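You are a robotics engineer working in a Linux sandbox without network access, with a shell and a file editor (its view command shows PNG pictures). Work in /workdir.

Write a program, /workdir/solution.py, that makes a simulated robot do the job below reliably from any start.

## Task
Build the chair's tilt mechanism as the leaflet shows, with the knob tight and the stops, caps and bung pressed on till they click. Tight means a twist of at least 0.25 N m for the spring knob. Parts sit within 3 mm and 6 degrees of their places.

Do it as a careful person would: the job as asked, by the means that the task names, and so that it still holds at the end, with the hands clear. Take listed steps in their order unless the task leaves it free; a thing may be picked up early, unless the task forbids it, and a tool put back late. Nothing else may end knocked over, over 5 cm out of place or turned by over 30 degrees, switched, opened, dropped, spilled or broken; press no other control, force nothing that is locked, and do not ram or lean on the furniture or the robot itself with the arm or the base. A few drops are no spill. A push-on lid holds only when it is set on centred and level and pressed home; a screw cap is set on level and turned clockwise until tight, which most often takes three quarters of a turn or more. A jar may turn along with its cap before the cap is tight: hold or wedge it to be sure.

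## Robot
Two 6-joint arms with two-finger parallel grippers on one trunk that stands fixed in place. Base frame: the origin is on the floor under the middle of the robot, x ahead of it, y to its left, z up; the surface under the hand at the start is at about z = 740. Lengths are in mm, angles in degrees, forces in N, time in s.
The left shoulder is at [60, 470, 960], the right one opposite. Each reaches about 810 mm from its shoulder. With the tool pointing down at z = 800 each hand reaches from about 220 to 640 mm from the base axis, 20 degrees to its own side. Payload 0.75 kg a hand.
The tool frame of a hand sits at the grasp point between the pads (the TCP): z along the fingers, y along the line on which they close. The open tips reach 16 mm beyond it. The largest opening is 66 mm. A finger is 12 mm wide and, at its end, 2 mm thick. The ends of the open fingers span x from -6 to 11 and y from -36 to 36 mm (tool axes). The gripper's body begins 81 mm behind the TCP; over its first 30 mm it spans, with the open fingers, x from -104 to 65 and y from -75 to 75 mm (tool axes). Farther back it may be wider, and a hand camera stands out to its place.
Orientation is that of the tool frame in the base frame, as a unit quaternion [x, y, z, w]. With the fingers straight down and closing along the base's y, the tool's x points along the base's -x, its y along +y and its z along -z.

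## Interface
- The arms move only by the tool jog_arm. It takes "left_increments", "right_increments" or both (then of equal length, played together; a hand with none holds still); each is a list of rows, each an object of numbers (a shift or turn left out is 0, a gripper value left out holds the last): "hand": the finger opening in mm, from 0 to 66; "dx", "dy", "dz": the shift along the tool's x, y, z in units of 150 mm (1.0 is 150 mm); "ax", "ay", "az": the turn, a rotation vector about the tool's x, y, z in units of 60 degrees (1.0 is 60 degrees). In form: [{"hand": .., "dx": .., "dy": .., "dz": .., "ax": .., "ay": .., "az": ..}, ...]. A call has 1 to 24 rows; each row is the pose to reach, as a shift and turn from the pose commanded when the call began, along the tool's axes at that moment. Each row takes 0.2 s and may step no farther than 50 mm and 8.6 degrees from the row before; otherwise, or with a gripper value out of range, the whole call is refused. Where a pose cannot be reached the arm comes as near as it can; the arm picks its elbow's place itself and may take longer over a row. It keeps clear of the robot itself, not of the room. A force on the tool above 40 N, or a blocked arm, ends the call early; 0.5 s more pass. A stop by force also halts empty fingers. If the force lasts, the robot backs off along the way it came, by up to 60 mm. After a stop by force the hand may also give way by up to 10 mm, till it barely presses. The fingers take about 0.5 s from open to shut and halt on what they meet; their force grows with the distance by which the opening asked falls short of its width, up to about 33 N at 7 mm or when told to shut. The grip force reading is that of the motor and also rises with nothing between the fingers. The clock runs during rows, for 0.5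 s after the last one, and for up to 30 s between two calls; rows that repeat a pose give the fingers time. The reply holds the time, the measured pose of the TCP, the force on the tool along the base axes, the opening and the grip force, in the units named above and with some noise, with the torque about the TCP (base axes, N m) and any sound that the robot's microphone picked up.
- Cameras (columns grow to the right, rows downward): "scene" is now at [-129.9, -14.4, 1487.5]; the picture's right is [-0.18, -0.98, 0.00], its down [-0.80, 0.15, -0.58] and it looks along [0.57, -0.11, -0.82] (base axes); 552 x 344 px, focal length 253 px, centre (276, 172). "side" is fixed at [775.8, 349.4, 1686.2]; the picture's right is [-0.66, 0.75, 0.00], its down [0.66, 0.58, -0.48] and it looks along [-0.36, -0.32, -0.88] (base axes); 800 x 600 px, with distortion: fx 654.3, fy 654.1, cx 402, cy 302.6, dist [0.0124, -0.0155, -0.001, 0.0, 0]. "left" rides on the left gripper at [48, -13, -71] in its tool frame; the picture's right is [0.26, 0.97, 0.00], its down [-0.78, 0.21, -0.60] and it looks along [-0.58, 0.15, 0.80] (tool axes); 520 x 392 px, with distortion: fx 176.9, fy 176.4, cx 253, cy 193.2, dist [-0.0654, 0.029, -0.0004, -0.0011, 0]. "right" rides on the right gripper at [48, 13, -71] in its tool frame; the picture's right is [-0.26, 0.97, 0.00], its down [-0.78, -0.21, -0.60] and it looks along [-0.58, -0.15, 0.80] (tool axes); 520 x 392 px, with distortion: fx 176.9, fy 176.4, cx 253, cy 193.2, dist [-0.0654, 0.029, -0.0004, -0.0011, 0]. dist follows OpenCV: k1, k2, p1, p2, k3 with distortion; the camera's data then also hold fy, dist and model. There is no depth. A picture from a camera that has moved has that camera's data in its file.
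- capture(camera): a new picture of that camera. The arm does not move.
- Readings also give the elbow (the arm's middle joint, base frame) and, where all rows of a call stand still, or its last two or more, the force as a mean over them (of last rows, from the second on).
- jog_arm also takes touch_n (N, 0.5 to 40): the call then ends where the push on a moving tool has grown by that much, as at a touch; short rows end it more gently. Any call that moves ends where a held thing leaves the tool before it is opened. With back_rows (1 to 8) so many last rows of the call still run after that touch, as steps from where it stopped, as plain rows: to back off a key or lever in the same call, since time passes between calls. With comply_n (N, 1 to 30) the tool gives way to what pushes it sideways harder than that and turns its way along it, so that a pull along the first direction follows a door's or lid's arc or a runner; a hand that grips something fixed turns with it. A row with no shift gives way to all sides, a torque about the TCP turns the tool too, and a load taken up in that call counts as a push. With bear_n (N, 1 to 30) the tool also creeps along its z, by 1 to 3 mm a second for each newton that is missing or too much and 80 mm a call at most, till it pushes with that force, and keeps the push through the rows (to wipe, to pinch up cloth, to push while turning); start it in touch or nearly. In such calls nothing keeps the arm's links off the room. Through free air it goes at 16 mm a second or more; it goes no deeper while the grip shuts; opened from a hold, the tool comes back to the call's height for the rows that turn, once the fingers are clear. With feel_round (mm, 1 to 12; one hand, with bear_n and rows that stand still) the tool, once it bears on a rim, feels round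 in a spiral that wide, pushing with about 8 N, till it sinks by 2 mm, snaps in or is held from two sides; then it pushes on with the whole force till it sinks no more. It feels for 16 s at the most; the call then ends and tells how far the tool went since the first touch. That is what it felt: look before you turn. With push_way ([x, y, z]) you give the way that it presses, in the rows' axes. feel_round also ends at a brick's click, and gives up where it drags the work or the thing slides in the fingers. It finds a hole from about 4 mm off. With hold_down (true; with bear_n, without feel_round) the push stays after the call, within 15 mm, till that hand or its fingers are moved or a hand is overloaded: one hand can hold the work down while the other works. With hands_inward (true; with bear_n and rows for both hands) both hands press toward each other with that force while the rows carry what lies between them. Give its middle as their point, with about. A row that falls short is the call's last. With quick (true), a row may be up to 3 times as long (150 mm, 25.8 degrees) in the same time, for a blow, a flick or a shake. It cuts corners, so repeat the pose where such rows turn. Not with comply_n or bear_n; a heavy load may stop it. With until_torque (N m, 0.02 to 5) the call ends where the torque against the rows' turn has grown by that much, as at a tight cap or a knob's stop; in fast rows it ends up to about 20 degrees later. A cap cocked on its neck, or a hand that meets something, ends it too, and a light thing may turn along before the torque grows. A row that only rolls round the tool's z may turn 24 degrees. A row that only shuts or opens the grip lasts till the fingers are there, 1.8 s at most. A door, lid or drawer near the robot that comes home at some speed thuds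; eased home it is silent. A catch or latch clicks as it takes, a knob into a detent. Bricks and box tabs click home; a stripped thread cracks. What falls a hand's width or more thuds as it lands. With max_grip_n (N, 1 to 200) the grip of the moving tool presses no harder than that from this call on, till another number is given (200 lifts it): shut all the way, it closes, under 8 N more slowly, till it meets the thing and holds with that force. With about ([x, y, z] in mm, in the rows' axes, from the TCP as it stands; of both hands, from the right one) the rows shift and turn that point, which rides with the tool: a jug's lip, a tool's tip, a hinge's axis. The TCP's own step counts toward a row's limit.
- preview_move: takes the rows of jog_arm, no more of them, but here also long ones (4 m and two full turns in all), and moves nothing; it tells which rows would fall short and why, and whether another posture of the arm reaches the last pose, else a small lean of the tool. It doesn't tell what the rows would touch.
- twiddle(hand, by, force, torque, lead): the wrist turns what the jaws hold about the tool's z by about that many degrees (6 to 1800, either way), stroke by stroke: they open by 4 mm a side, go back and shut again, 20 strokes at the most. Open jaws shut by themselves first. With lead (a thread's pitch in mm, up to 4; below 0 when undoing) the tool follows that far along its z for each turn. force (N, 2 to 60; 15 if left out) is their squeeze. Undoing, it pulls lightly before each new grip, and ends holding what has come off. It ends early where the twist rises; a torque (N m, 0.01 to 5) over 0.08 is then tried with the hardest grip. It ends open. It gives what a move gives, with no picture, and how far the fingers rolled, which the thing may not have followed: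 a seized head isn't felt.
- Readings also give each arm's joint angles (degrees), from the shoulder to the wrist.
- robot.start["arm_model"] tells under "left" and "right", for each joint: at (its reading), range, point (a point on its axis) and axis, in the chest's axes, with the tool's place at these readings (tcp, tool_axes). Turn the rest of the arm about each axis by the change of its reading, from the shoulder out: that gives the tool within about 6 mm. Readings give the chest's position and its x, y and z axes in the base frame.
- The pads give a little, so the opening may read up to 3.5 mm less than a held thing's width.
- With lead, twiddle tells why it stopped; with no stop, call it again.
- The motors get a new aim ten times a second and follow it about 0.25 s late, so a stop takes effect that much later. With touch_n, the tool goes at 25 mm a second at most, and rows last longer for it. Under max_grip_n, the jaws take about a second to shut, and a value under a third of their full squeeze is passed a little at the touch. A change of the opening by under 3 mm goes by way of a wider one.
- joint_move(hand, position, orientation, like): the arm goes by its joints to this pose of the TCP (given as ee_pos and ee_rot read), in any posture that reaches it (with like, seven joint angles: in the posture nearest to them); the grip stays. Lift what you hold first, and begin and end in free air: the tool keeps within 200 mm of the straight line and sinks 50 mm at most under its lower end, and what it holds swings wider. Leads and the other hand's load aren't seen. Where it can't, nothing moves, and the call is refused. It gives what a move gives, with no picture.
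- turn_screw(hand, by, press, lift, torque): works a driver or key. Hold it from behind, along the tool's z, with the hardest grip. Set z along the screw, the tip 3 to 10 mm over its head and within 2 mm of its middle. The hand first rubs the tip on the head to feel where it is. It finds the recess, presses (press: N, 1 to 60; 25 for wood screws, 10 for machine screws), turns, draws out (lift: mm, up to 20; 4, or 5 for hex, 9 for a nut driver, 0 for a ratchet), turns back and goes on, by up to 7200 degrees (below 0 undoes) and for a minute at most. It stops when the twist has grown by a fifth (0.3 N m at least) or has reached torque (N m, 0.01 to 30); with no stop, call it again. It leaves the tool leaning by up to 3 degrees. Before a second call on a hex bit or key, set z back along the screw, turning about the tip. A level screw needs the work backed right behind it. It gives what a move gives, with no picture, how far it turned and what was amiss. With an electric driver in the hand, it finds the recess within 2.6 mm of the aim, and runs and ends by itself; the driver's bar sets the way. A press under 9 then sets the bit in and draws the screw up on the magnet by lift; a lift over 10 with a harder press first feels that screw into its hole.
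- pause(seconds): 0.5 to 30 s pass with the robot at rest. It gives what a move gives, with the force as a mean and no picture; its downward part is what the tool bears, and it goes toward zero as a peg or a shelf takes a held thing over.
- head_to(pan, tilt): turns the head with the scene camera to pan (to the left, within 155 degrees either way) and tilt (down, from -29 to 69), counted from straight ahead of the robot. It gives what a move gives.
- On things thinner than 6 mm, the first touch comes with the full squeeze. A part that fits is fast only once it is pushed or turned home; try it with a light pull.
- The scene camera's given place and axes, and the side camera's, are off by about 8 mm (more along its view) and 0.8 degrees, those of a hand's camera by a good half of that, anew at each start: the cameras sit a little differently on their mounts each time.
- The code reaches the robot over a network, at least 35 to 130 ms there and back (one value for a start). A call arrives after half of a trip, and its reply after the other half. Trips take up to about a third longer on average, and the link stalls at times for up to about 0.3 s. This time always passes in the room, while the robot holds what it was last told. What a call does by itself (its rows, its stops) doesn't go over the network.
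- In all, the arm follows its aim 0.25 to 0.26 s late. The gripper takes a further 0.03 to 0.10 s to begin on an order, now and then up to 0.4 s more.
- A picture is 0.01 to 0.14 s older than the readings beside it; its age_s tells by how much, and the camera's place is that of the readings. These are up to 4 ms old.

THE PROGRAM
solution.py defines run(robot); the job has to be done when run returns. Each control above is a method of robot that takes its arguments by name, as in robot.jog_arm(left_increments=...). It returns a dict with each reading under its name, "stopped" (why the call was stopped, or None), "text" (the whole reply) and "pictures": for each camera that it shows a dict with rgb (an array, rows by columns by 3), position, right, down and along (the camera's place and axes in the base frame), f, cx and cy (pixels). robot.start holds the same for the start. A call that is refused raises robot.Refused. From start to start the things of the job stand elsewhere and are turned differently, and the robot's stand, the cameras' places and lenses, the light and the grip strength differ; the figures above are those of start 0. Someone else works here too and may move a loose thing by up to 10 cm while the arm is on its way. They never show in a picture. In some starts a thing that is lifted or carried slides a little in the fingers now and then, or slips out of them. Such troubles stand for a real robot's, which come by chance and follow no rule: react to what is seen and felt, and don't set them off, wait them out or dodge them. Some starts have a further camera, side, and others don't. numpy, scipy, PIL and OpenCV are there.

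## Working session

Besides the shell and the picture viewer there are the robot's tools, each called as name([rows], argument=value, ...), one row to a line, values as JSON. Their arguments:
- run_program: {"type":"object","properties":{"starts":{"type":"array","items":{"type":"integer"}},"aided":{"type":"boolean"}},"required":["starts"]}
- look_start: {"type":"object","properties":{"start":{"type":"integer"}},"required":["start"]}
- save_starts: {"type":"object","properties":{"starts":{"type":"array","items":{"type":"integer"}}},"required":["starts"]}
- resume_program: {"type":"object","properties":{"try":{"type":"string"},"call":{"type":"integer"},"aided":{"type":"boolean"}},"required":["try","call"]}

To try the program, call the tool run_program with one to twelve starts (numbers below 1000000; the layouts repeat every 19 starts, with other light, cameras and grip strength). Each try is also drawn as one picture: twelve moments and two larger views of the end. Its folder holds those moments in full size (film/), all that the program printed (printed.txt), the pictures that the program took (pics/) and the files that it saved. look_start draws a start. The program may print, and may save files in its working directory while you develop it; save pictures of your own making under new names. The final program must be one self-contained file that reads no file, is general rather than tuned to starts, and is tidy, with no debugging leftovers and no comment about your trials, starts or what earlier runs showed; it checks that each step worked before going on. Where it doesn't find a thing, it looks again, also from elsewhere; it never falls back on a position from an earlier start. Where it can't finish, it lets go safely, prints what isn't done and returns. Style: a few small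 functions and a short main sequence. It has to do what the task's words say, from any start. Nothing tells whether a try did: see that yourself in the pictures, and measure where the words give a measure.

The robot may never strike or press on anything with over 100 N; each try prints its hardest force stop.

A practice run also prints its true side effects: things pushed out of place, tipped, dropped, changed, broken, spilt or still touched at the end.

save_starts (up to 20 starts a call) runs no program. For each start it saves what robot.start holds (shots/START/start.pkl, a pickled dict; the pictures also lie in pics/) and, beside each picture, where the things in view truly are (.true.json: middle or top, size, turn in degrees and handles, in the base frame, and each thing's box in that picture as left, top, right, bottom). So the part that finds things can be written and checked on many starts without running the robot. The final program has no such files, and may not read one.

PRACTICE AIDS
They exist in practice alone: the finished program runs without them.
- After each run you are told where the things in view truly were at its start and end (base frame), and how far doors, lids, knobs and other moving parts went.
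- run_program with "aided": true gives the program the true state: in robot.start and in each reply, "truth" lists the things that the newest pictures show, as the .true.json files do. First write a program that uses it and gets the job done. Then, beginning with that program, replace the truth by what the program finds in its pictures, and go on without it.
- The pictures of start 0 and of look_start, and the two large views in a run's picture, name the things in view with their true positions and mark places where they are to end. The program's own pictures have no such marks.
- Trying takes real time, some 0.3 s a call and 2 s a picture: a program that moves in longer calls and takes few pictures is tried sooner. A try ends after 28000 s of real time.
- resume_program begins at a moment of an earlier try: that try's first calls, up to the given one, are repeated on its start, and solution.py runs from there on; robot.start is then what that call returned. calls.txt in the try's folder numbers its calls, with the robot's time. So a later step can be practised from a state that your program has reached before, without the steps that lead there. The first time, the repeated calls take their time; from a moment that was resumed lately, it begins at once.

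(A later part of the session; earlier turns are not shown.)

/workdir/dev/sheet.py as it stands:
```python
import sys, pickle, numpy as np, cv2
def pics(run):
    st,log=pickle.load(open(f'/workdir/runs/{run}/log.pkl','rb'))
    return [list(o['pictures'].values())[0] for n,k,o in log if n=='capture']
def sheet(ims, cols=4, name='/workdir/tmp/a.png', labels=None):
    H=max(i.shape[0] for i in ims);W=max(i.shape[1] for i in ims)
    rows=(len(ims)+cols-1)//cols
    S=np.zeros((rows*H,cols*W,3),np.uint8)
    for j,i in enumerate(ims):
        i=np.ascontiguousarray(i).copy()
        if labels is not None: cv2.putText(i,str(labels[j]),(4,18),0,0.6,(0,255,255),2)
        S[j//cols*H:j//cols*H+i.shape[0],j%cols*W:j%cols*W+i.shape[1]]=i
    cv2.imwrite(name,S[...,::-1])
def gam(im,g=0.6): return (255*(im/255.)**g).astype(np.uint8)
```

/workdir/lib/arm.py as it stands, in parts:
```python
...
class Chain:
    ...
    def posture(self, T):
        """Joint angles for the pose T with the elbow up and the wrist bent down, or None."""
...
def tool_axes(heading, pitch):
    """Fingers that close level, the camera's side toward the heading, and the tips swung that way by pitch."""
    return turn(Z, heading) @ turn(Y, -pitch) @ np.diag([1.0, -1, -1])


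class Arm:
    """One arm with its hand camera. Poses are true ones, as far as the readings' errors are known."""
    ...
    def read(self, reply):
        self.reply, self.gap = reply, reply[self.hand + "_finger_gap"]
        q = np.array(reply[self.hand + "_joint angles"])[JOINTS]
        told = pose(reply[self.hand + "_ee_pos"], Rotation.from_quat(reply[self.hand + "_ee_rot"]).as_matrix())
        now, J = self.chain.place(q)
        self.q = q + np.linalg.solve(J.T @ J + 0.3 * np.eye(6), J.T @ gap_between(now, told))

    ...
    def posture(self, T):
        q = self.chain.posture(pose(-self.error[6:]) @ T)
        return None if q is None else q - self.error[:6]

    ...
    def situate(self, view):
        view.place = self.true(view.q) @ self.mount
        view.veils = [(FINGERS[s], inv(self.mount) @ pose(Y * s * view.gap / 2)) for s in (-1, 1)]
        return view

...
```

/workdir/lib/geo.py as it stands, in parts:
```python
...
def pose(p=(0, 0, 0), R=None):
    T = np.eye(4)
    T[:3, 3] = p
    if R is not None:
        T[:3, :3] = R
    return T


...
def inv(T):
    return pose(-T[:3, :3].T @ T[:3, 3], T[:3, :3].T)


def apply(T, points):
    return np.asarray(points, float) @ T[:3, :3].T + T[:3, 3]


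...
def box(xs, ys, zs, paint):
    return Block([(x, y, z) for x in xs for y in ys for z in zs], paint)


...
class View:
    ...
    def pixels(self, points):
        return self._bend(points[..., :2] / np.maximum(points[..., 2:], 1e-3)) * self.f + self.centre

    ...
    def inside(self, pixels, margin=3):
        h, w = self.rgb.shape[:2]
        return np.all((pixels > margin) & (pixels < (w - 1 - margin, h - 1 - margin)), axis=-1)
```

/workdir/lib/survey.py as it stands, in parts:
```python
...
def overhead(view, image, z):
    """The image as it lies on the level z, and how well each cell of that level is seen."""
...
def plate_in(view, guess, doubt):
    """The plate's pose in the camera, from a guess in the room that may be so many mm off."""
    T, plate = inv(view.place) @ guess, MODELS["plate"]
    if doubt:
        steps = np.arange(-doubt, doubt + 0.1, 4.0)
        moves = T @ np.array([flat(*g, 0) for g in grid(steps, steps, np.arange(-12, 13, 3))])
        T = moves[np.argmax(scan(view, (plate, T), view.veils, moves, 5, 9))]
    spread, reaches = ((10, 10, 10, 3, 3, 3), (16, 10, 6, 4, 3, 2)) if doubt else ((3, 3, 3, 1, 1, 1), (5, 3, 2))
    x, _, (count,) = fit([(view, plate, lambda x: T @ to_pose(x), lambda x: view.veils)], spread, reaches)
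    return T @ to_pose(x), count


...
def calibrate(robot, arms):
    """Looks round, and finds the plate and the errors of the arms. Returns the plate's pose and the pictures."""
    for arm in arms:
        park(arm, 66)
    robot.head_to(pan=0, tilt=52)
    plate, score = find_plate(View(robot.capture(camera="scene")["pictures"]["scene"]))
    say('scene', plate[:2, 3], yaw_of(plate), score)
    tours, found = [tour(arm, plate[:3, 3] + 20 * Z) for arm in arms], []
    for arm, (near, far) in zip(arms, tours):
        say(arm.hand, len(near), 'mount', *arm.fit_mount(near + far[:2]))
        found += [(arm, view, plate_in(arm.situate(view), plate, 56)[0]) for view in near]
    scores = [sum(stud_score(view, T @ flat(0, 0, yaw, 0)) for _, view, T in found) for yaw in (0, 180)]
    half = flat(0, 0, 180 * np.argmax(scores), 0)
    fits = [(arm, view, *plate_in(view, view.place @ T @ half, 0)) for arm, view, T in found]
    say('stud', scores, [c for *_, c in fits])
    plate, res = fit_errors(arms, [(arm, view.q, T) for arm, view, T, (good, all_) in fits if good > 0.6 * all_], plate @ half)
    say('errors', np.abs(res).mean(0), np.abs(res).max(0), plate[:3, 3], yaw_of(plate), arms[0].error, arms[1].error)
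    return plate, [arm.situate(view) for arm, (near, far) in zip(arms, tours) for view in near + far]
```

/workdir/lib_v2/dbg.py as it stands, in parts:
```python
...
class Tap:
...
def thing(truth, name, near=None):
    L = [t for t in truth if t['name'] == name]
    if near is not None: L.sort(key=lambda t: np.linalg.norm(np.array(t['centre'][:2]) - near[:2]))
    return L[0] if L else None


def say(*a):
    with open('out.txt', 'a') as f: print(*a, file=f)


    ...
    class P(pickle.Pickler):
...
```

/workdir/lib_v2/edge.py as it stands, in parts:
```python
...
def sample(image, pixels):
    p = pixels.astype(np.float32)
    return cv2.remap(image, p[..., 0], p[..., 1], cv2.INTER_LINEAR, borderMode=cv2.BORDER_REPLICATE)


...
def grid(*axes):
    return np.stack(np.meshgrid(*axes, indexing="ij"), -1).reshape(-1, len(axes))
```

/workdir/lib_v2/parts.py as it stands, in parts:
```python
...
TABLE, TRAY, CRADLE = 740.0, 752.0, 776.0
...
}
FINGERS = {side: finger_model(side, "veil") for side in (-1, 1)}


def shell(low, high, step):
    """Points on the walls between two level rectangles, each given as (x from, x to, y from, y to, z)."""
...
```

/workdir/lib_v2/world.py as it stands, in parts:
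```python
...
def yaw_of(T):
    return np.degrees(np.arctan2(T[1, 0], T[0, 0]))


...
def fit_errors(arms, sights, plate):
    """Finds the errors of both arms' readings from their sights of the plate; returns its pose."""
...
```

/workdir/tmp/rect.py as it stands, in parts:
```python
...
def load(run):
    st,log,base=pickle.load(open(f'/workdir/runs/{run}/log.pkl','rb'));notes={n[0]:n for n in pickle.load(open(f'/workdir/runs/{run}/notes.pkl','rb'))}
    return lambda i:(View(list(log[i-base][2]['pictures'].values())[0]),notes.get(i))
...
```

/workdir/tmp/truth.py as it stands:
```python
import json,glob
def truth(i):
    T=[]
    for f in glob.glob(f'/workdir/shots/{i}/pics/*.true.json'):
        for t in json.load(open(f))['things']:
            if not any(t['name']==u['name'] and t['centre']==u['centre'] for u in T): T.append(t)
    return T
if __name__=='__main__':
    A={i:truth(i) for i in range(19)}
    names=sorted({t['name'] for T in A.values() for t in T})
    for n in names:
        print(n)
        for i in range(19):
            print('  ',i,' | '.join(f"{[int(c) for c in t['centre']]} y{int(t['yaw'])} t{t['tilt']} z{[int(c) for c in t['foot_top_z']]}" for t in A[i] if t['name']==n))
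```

```bash
cd /workdir; cat > tmp/replay.py <<'EOF'
import sys,glob;sys.path.insert(0,'/workdir/lib');sys.path.insert(0,'/workdir/tmp');sys.path.append('/workdir/dev')
import pickle
class Replay:
    def __init__(s,path):
        s.start,s.log,s.base=pickle.load(open(path+'/log.pkl','rb'));s.k=0;s.Refused=KeyError
    def __getattr__(s,name):
        def call(**k):
            n,_,out=s.log[s.k];s.k+=1
            assert n==name,(n,name,s.k)
            return out
        return call
RUNS={int(p.split('start')[1]):p for p in glob.glob('/workdir/runs/039_*')+glob.glob('/workdir/runs/040_*')}
EOF
python - <<'EOF'
p='/workdir/lib/survey.py'; s=open(p).read()
a=s.index("    fits = [(arm, view, *plate_in(view, view.place @ T @ half, 0))"); b=s.index("    return plate, [arm.situate(view)")
s=s[:a]+'''    fits, plate = [(arm, view, *plate_in(view, view.place @ T @ half, 0)) for arm, view, T in found], plate @ half
    say('stud', scores)
    for share in (0.75, 0.7, 0.7):
        sights = [(arm, view.q, T) for arm, view, T, (good, all_) in fits if good > share * all_]
        plate, res = fit_errors(arms, sights, plate)
        say(' '.join('%d' % (100 * c[0] / c[1]) for *_, c in fits), np.abs(res).mean(0), np.abs(res).max(0), plate[:2, 3], round(yaw_of(plate), 1))
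        fits = [(arm, view, *plate_in(arm.situate(view), plate, 0)) for arm, view, _ in found]
'''+s[b:]
s=s.replace("((3, 3, 3, 1, 1, 1), (5, 3, 2))","((4, 4, 4, 1.5, 1.5, 1.5), (10, 6, 4, 3, 2))")
open(p,'w').write(s)
EOF
cat > tmp/cal.py <<'EOF'
from replay import *
import survey,dbg
from survey import *
from truth import truth
survey.say=print
def one(i):
    robot=Replay(RUNS[i]);arms=[Arm(robot,h) for h in('left','right')]
    print('=====',i)
    plate,views=calibrate(robot,arms)
    t=thing(truth(i),'cheek plate');print('miss',plate[:2,3]-t['centre'][:2],round(yaw_of(plate)-t['yaw'],1))
    for v in views: v.maps={};v.rgb=v.rgb.astype(np.uint8)
    for a in arms: a.robot=a.reply=None
    pickle.dump((plate,views,arms),open(f'/workdir/tmp/views{i}.pkl','wb'))
for i in sys.argv[1:]: one(int(i))
EOF
cd tmp; export OMP_NUM_THREADS=1 OPENBLAS_NUM_THREADS=1; (time python cal.py 0 1 2 3 4 5 6 7 > c1.txt) 2>&1 | grep real & python cal.py 8 9 13 14 16 17 18 > c2.txt; wait; cat c1.txt c2.txt | grep -v 'mount\|scene\|stud' | sed 's/  */ /g' | awk '/=====/{n=0} {n++} n!=3'
```

```text
real	3m0.862s
===== 0
88 98 95 86 93 99 100 87 88 91 [0.56 0.39 0.52 0.57 0.95 0.47] [2.77 0.97 0.99 1.4 2.18 1.17] [522.01 -35.9 ] 151.5
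88 98 95 86 93 99 100 88 88 91 [0.56 0.39 0.51 0.55 0.93 0.46] [2.77 0.97 0.97 1.36 2.12 1.18] [521.98 -35.91] 151.5
miss [1.98 3.09] 0.5
===== 1
90 84 94 98 96 95 89 100 86 100 96 97 [0.51 0.69 0.67 1.23 0.83 0.59] [1.94 2.4 1.96 6.43 3.35 3.16] [468.28 61.05] -141.9
90 79 94 98 96 95 89 100 85 100 96 97 [0.4 0.7 0.56 0.65 0.6 0.28] [2. 2.39 1.33 1.75 1.3 0.78] [466.79 61.39] -141.7
miss [ 5.79 -1.61] 0.3
===== 2
86 84 80 20 92 98 88 98 93 96 90 [0.52 0.86 0.36 0.92 0.92 0.45] [3. 2.04 0.98 1.84 2.58 1.19] [ 435.78 -102.47] -81.0
86 84 80 99 92 98 88 98 93 96 89 [0.58 0.78 0.36 0.92 0.88 0.47] [2.97 2.06 1.27 1.78 2.46 1.16] [ 435.25 -102.16] -81.0
miss [ 2.25 -2.16] 0.0
===== 3
28 85 86 100 95 99 92 96 81 85 96 93 95 [0.64 0.43 0.39 0.66 0.73 0.29] [2.26 1.65 1.45 1.33 2.34 0.71] [441.31 23.58] -61.5
99 85 86 100 95 99 92 96 81 84 96 94 95 [0.6 0.51 0.39 0.73 0.6 0.29] [2.29 1.66 0.92 1.91 2.16 0.69] [441.88 23.54] -61.6
miss [-0.12 -1.46] -0.6
===== 4
95 100 98 92 99 100 94 96 96 90 [0.58 0.54 0.29 0.62 0.47 0.19] [2.25 1.79 0.73 1.35 1.19 0.37] [ 361.9 -169.61] 83.5
95 100 98 92 99 100 94 96 96 90 [0.57 0.54 0.28 0.6 0.46 0.19] [2.23 1.79 0.74 1.31 1.09 0.37] [ 361.91 -169.62] 83.5
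miss [-0.09 -1.62] -0.5
===== 5
87 79 23 93 93 88 98 97 97 93 [0.49 0.39 0.35 0.64 0.56 0.3 ] [2.17 0.8 1.1 1.48 1.41 0.49] [ 419.14 -116.57] -86.7
87 79 96 93 93 88 98 97 98 93 [0.46 0.38 0.29 0.6 0.49 0.3 ] [2.17 0.81 1.07 1.56 1.27 0.47] [ 418.37 -116.38] -86.6
miss [ 3.37 -4.38] -0.6
===== 6
86 88 99 94 95 91 93 94 97 99 91 48 96 [0.69 0.34 0.45 0.71 1.04 0.39] [2.96 1.29 0.82 3.22 1.85 1.21] [386.81 -41.95] -178.2
86 89 99 94 96 91 93 95 97 99 91 90 96 [0.67 0.34 0.42 0.68 1.01 0.39] [2.93 1.26 0.73 3.12 2.05 1.11] [386.66 -41.89] -178.2
miss [-2.34 1.11] 0.8
===== 7
30 90 84 99 98 100 87 99 31 12 89 [0.41 0.62 0.22 0.84 0.39 0.36] [1.14 2.52 0.38 1.88 1.2 0.85] [ 416.87 -120.29] -97.1
95 91 84 99 98 100 87 99 95 98 89 [0.6 0.67 0.42 0.81 0.68 0.48] [1.47 2.66 1.27 2.18 1.74 1.28] [ 417.16 -120.39] -97.3
miss [-2.84 3.61] -0.3
===== 8
83 81 98 44 74 95 94 96 42 39 98 95 [0.78 0.89 0.34 1.06 0.62 0.32] [1.98 2.3 0.84 2.85 1.3 0.9 ] [424.34 66.57] -177.3
83 85 98 93 94 95 94 97 97 100 98 95 [0.7 0.67 0.37 0.94 0.7 0.31] [2.37 2.63 1.09 2.51 2.26 1.02] [425.27 66.82] -177.3
miss [0.27 3.82] 0.7
===== 9
84 99 100 96 91 88 86 100 98 90 [0.68 0.76 0.64 1.09 0.56 0.59] [2.25 2.87 1.47 2.27 1.28 1.75] [534.15 -0.85] 68.5
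84 99 100 96 91 88 86 100 98 90 [0.67 0.76 0.63 1.06 0.55 0.59] [2.24 2.88 1.4 2.22 1.24 1.73] [534.16 -0.84] 68.5
miss [2.16 6.16] 1.5
===== 13
100 89 99 92 97 88 85 99 99 93 [0.5 0.73 0.34 0.56 0.55 0.42] [1.52 1.85 0.76 1.46 1.27 0.84] [518.1 -14.18] 0.9
100 89 99 92 97 88 85 99 99 93 [0.5 0.72 0.32 0.54 0.53 0.42] [1.52 1.81 0.74 1.36 1.26 0.83] [518.11 -14.16] 0.9
miss [ 2.11 -6.16] -0.1
===== 14
93 85 99 84 98 99 95 98 85 [0.61 0.57 0.27 0.6 0.77 0.3 ] [1.61 2.29 0.66 1.33 1.52 0.51] [ 407.21 -197.92] -0.6
93 85 99 84 98 99 94 98 85 [0.61 0.55 0.25 0.59 0.73 0.3 ] [1.6 2.1 0.54 1.26 1.46 0.51] [ 407.2 -197.94] -0.6
miss [-5.8 -0.94] -0.6
===== 16
86 87 93 96 95 95 100 89 95 98 93 98 98 [0.64 0.39 0.41 0.67 0.71 0.29] [2.42 1.63 1.13 1.97 1.5 0.72] [437.79 -56.35] 178.7
86 87 93 96 95 95 100 89 95 98 93 98 98 [0.64 0.38 0.4 0.66 0.69 0.29] [2.41 1.51 1.09 1.87 1.48 0.72] [437.78 -56.33] 178.7
miss [11.78 5.67] 0.7
===== 17
92 90 98 99 90 96 90 100 97 91 90 91 [0.66 0.7 0.45 0.74 0.83 0.47] [1.52 2.15 1.63 1.95 1.8 1.1 ] [478.81 -87.82] 89.7
92 91 98 99 90 96 90 100 97 91 90 91 [0.66 0.7 0.44 0.72 0.81 0.46] [1.51 2.16 1.64 1.92 1.73 1.08] [478.8 -87.82] 89.7
miss [ 2.8 -5.82] -0.3
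===== 18
87 84 88 96 86 97 93 98 93 91 98 [0.48 0.82 0.24 0.5 0.72 0.42] [1.25 3.66 0.6 1.3 2.13 1.35] [511.46 -45.15] 171.0
87 84 88 96 86 97 93 98 93 90 98 [0.48 0.78 0.26 0.52 0.71 0.42] [1.25 3.24 0.59 1.28 2.12 1.32] [511.45 -45.14] 171.0
miss [-2.55 -5.14] 0.0
```

```bash
cd /workdir; python - <<'EOF'
p='/workdir/lib/survey.py'; s=open(p).read()
s=s.replace("for share in (0.75, 0.7, 0.7):","for share in (0.75, 0.7):")
open(p,'w').write(s)
EOF
cat > tmp/mos.py <<'EOF'
from replay import *
from survey import *
from sheet import sheet
def load(i):
    plate,views,arms=pickle.load(open(f'/workdir/tmp/views{i}.pkl','rb'))
    for v in views: v.rgb=v.rgb.astype(np.float32)
    return plate,views,arms
def mosaic(views,z=TRAY,p=3):
    S=W=0
    for v in views:
        im,w=overhead(v,v.rgb,z);w=w**p;S=S+im*w[...,None];W=W+w
    return (S/(W[...,None]+1e-12)).astype(np.uint8)[::-1,::-1]
if __name__=='__main__':
    L=[int(a) for a in sys.argv[1:]]
    sheet([mosaic(load(i)[1]) for i in L],3,labels=L)
EOF
cd tmp; python mos.py 0 1 2 3 4 5 6 7 8 9 13 14 16 17 18
```

```text
(no output)
```

View /workdir/tmp/a.png

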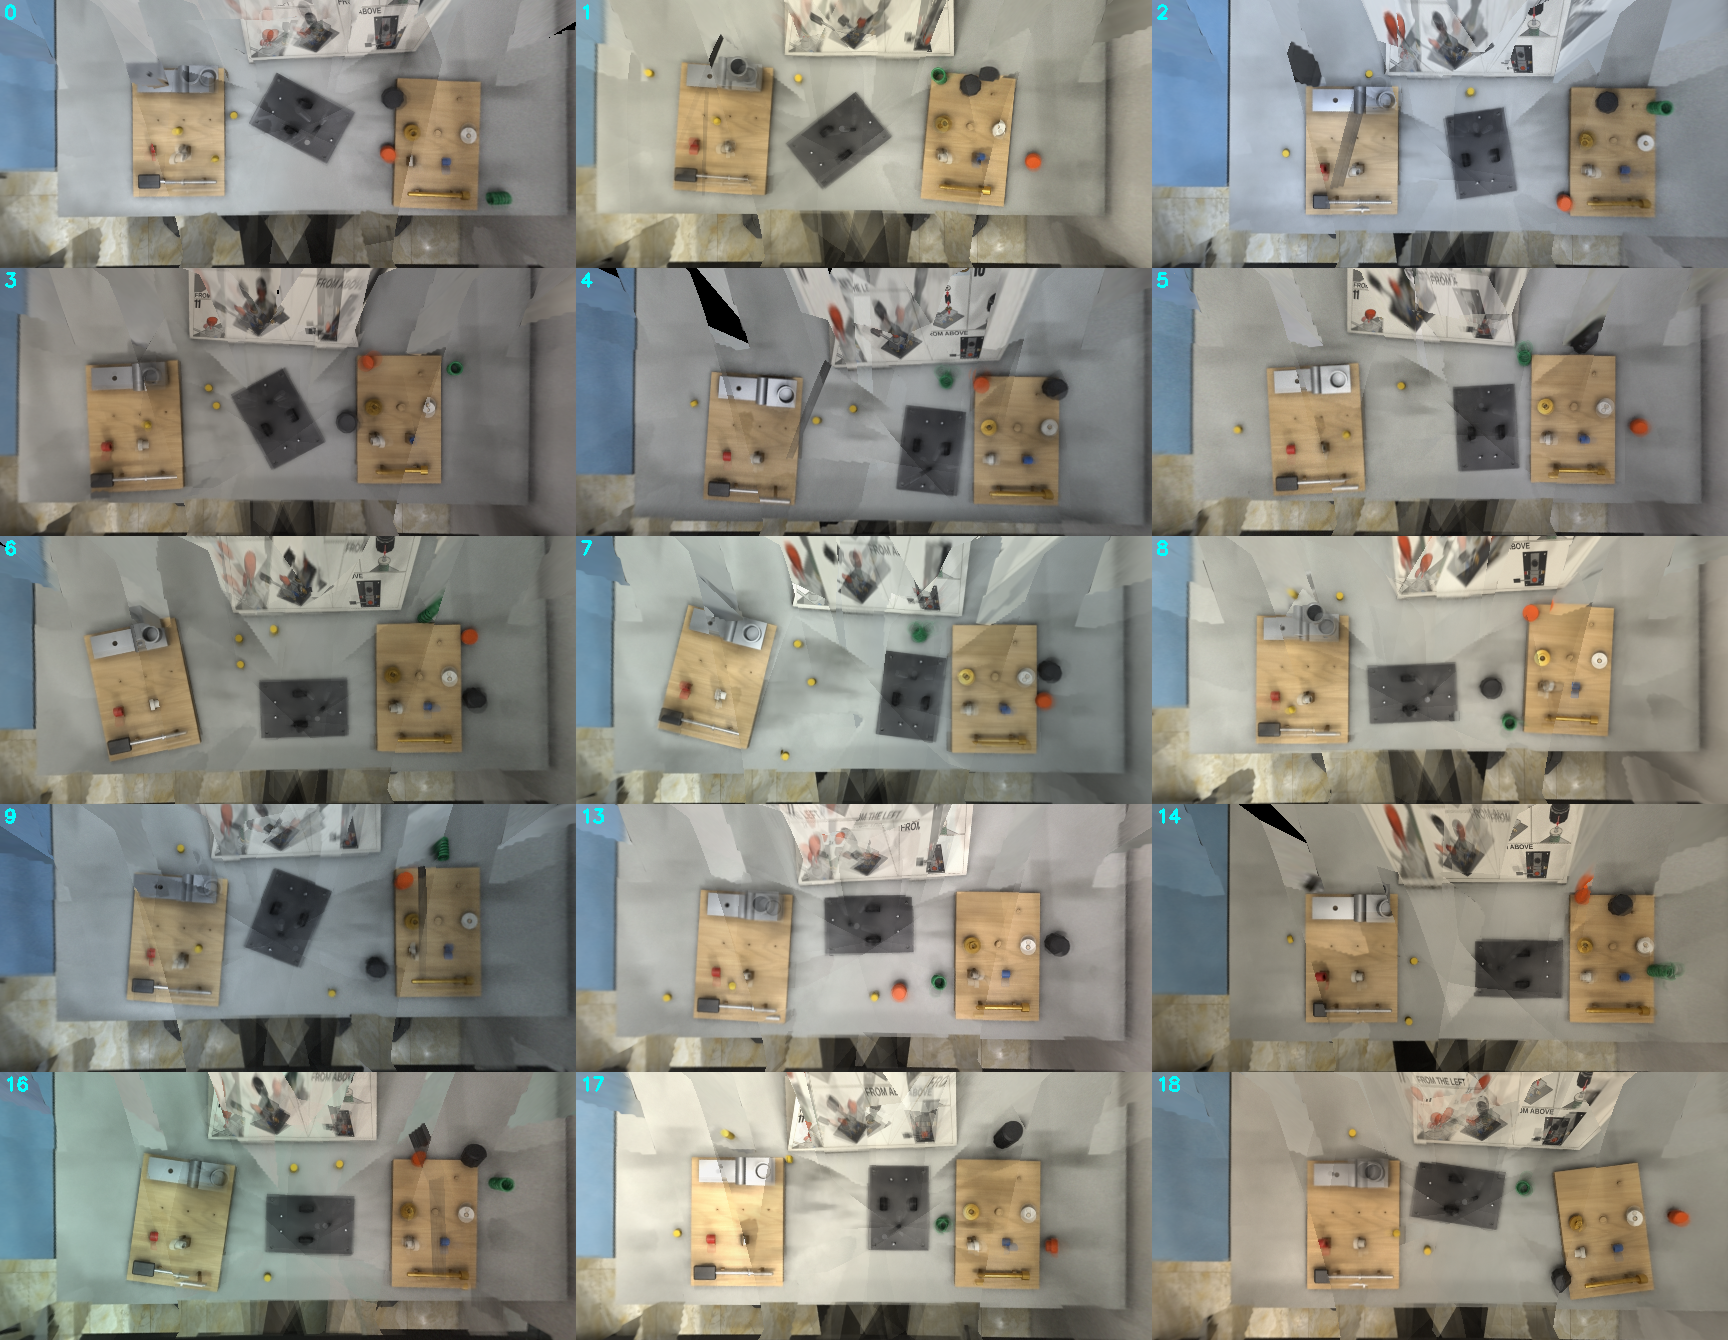

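```bash
cd /workdir/tmp; cat > v.py <<'EOF'
from mos import *
ims=[]
for i,ks in ((2,(2,6,7)),(16,(2,-3,-2))):
    plate,views,arms=load(i)
    for k in ks:
        v=views[k];overhead(v,v.rgb,752.)
        im=(255*(v.rgb/255)**.6).astype(np.uint8)
        cs,_=cv2.findContours((v.maps['clear']>.5).astype(np.uint8),cv2.RETR_LIST,cv2.CHAIN_APPROX_NONE);cv2.drawContours(im,cs,-1,(255,0,0),1);ims.append(im)
sheet(ims,3)
EOF
python v.py
```

```text
(no output)
```

View /workdir/tmp/a.png

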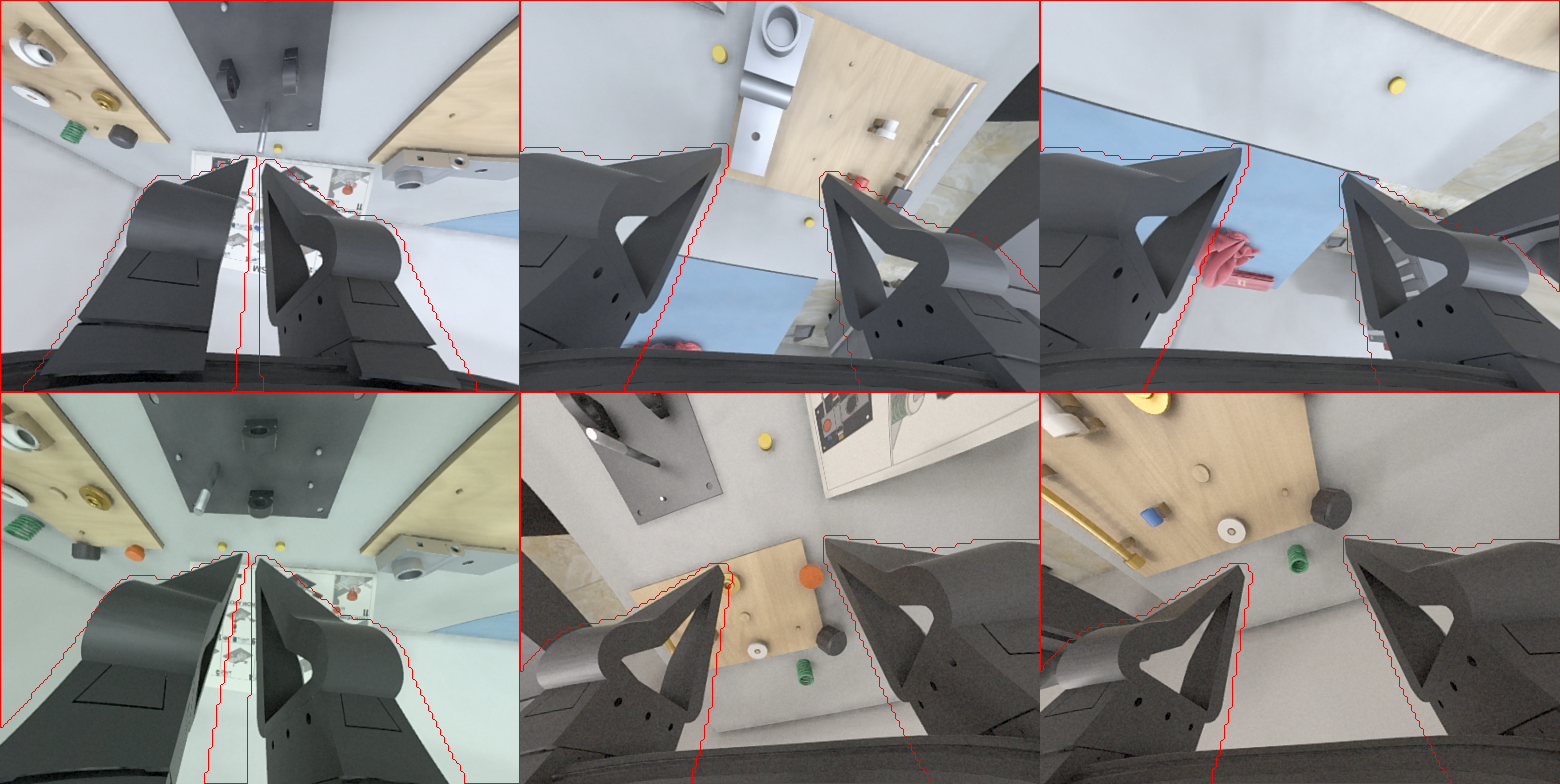

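```bash
cd /workdir; python - <<'EOF'
p='lib/arm.py'; s=open(p).read()
s=s.replace('''        view.veils = [(FINGERS[s], inv(self.mount) @ pose(Y * s * view.gap / 2)) for s in (-1, 1)]
''','''        view.veils = [(FINGERS[s], inv(self.mount) @ pose(Y * s * view.gap / 2)) for s in (-1, 1)] + [RAIL]
''')
open(p,'w').write(s)
p='lib/parts.py'; s=open(p).read()
s=s.replace('''for side in (-1, 1)}

''','''for side in (-1, 1)}
RAIL = ([box((-40, 40), (8, 30), (5, 10), "veil")], np.eye(4))

''',1)
open(p,'w').write(s)
EOF
cd tmp; cat > v.py <<'EOF'
from mos import *
plate,views,arms=load(2);arm=arms[0];v=views[6];v.veils.append(RAIL);overhead(v,v.rgb,752.)
cells=grid(np.arange(240,730,20.),np.arange(60,600,20.),[750.])
cand=[];W=[]
for x in range(340,580,40):
  for y in range(140,440,50):
    for h in range(-180,1,30):
      for p in (-30,-15,0,15,30):
        T=pose((x,y,940),tool_axes(h,p));q=arm.posture(T)
        if q is None or q[2]<52 or abs(q[5])>160 or q[4]<25 or T[0,3]-207*T[0,2]>560 or T[1,3]-207*T[1,2]>520: continue
        C=T@arm.mount;P=apply(inv(C),cells);uv=v.pixels(P);d=np.linalg.norm(P,axis=1)
        w=sample(v.maps['clear'],uv[None])[0]*v.inside(uv,15)*(P[:,2]>0)*np.clip(((C[2,3]-750)/d-.6)/.15,0,1)
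        cand.append((x,y,h,p));W.append(w)
W=np.array(W);print(W.shape)
def val(t): return (1-np.exp(-1.3*t)).mean(-1)
for n in (5,6):
    best=None
    for seed in range(8):
        S=list(np.random.RandomState(seed).randint(len(W),size=n))
        for it in range(4*n):
            S.pop(0);S.append(int(val(W+W[S].sum(0)).argmax()))
        t=W[S].sum(0)
        if best is None or val(t)>best[0]: best=(val(t),[cand[s] for s in S],(t>.5).mean(),(t>1.5).mean(),t)
    print(best[:4])
print('\n'.join(''.join(str(int(round(a))) for a in r[::-1]) for r in best[4].reshape(25,-1)[::-2]))
EOF
python v.py
```

```text
(893, 675)
(np.float64(0.960744993687543), [(460, 390, -30, 30), (420, 340, -90, 30), (500, 340, -120, 30), (500, 240, -120, 30), (540, 340, -30, 30)], np.float64(1.0), np.float64(0.9511111111111111))
(np.float64(0.9768313627517189), [(460, 390, -30, 30), (540, 290, 0, 30), (420, 340, -90, 30), (420, 290, -90, 30), (500, 290, -120, 30), (540, 390, -30, 30)], np.float64(1.0), np.float64(0.9718518518518519))
222223322223333333333332211
233344444334445444454433222
333444444444445555566544322
223333334444554555566654332
233333344433455655665553433
333332223333445566666554332
233344455554555445666654332
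234445555556665555556654431
233344444445565444555555431
234444444455564444445555431
234444444456664444444444422
223334444454433334444433321
112232222222232233333322111
```

```bash
cd /workdir/tmp; cat > v.py <<'EOF'
from mos import *
ims=[]
for i,p in ((4,(479,425,749)),(14,(488,374,749)),(17,(596,190,749)),(17,(388,-462,756)),(16,(591,-462,766)),(18,(309,-298,763)),(3,(438,-146,762)),(0,(324,-524,755))):
    plate,views,arms=load(i);L=[]
    for v in views:
        v.veils.append(RAIL);overhead(v,v.rgb,752.)
        P=apply(inv(v.place),p);uv=v.pixels(P)
        if P[2]>0 and v.inside(uv,10) and v.maps['clear'][int(uv[1]),int(uv[0])]>.5: L.append((np.linalg.norm(P),v,uv))
    L.sort(key=lambda l:l[0])
    for k in range(4):
        if k<len(L):
            d,v,uv=L[k];c=cv2.getRectSubPix(v.rgb,(48,48),tuple(map(float,uv)));ims.append(cv2.resize((255*(c/255)**.7).astype(np.uint8),None,fx=4,fy=4,interpolation=cv2.INTER_CUBIC))
        else: ims.append(np.zeros((192,192,3),np.uint8))
sheet(ims,8)
EOF
python v.py
```

```text
(no output)
```

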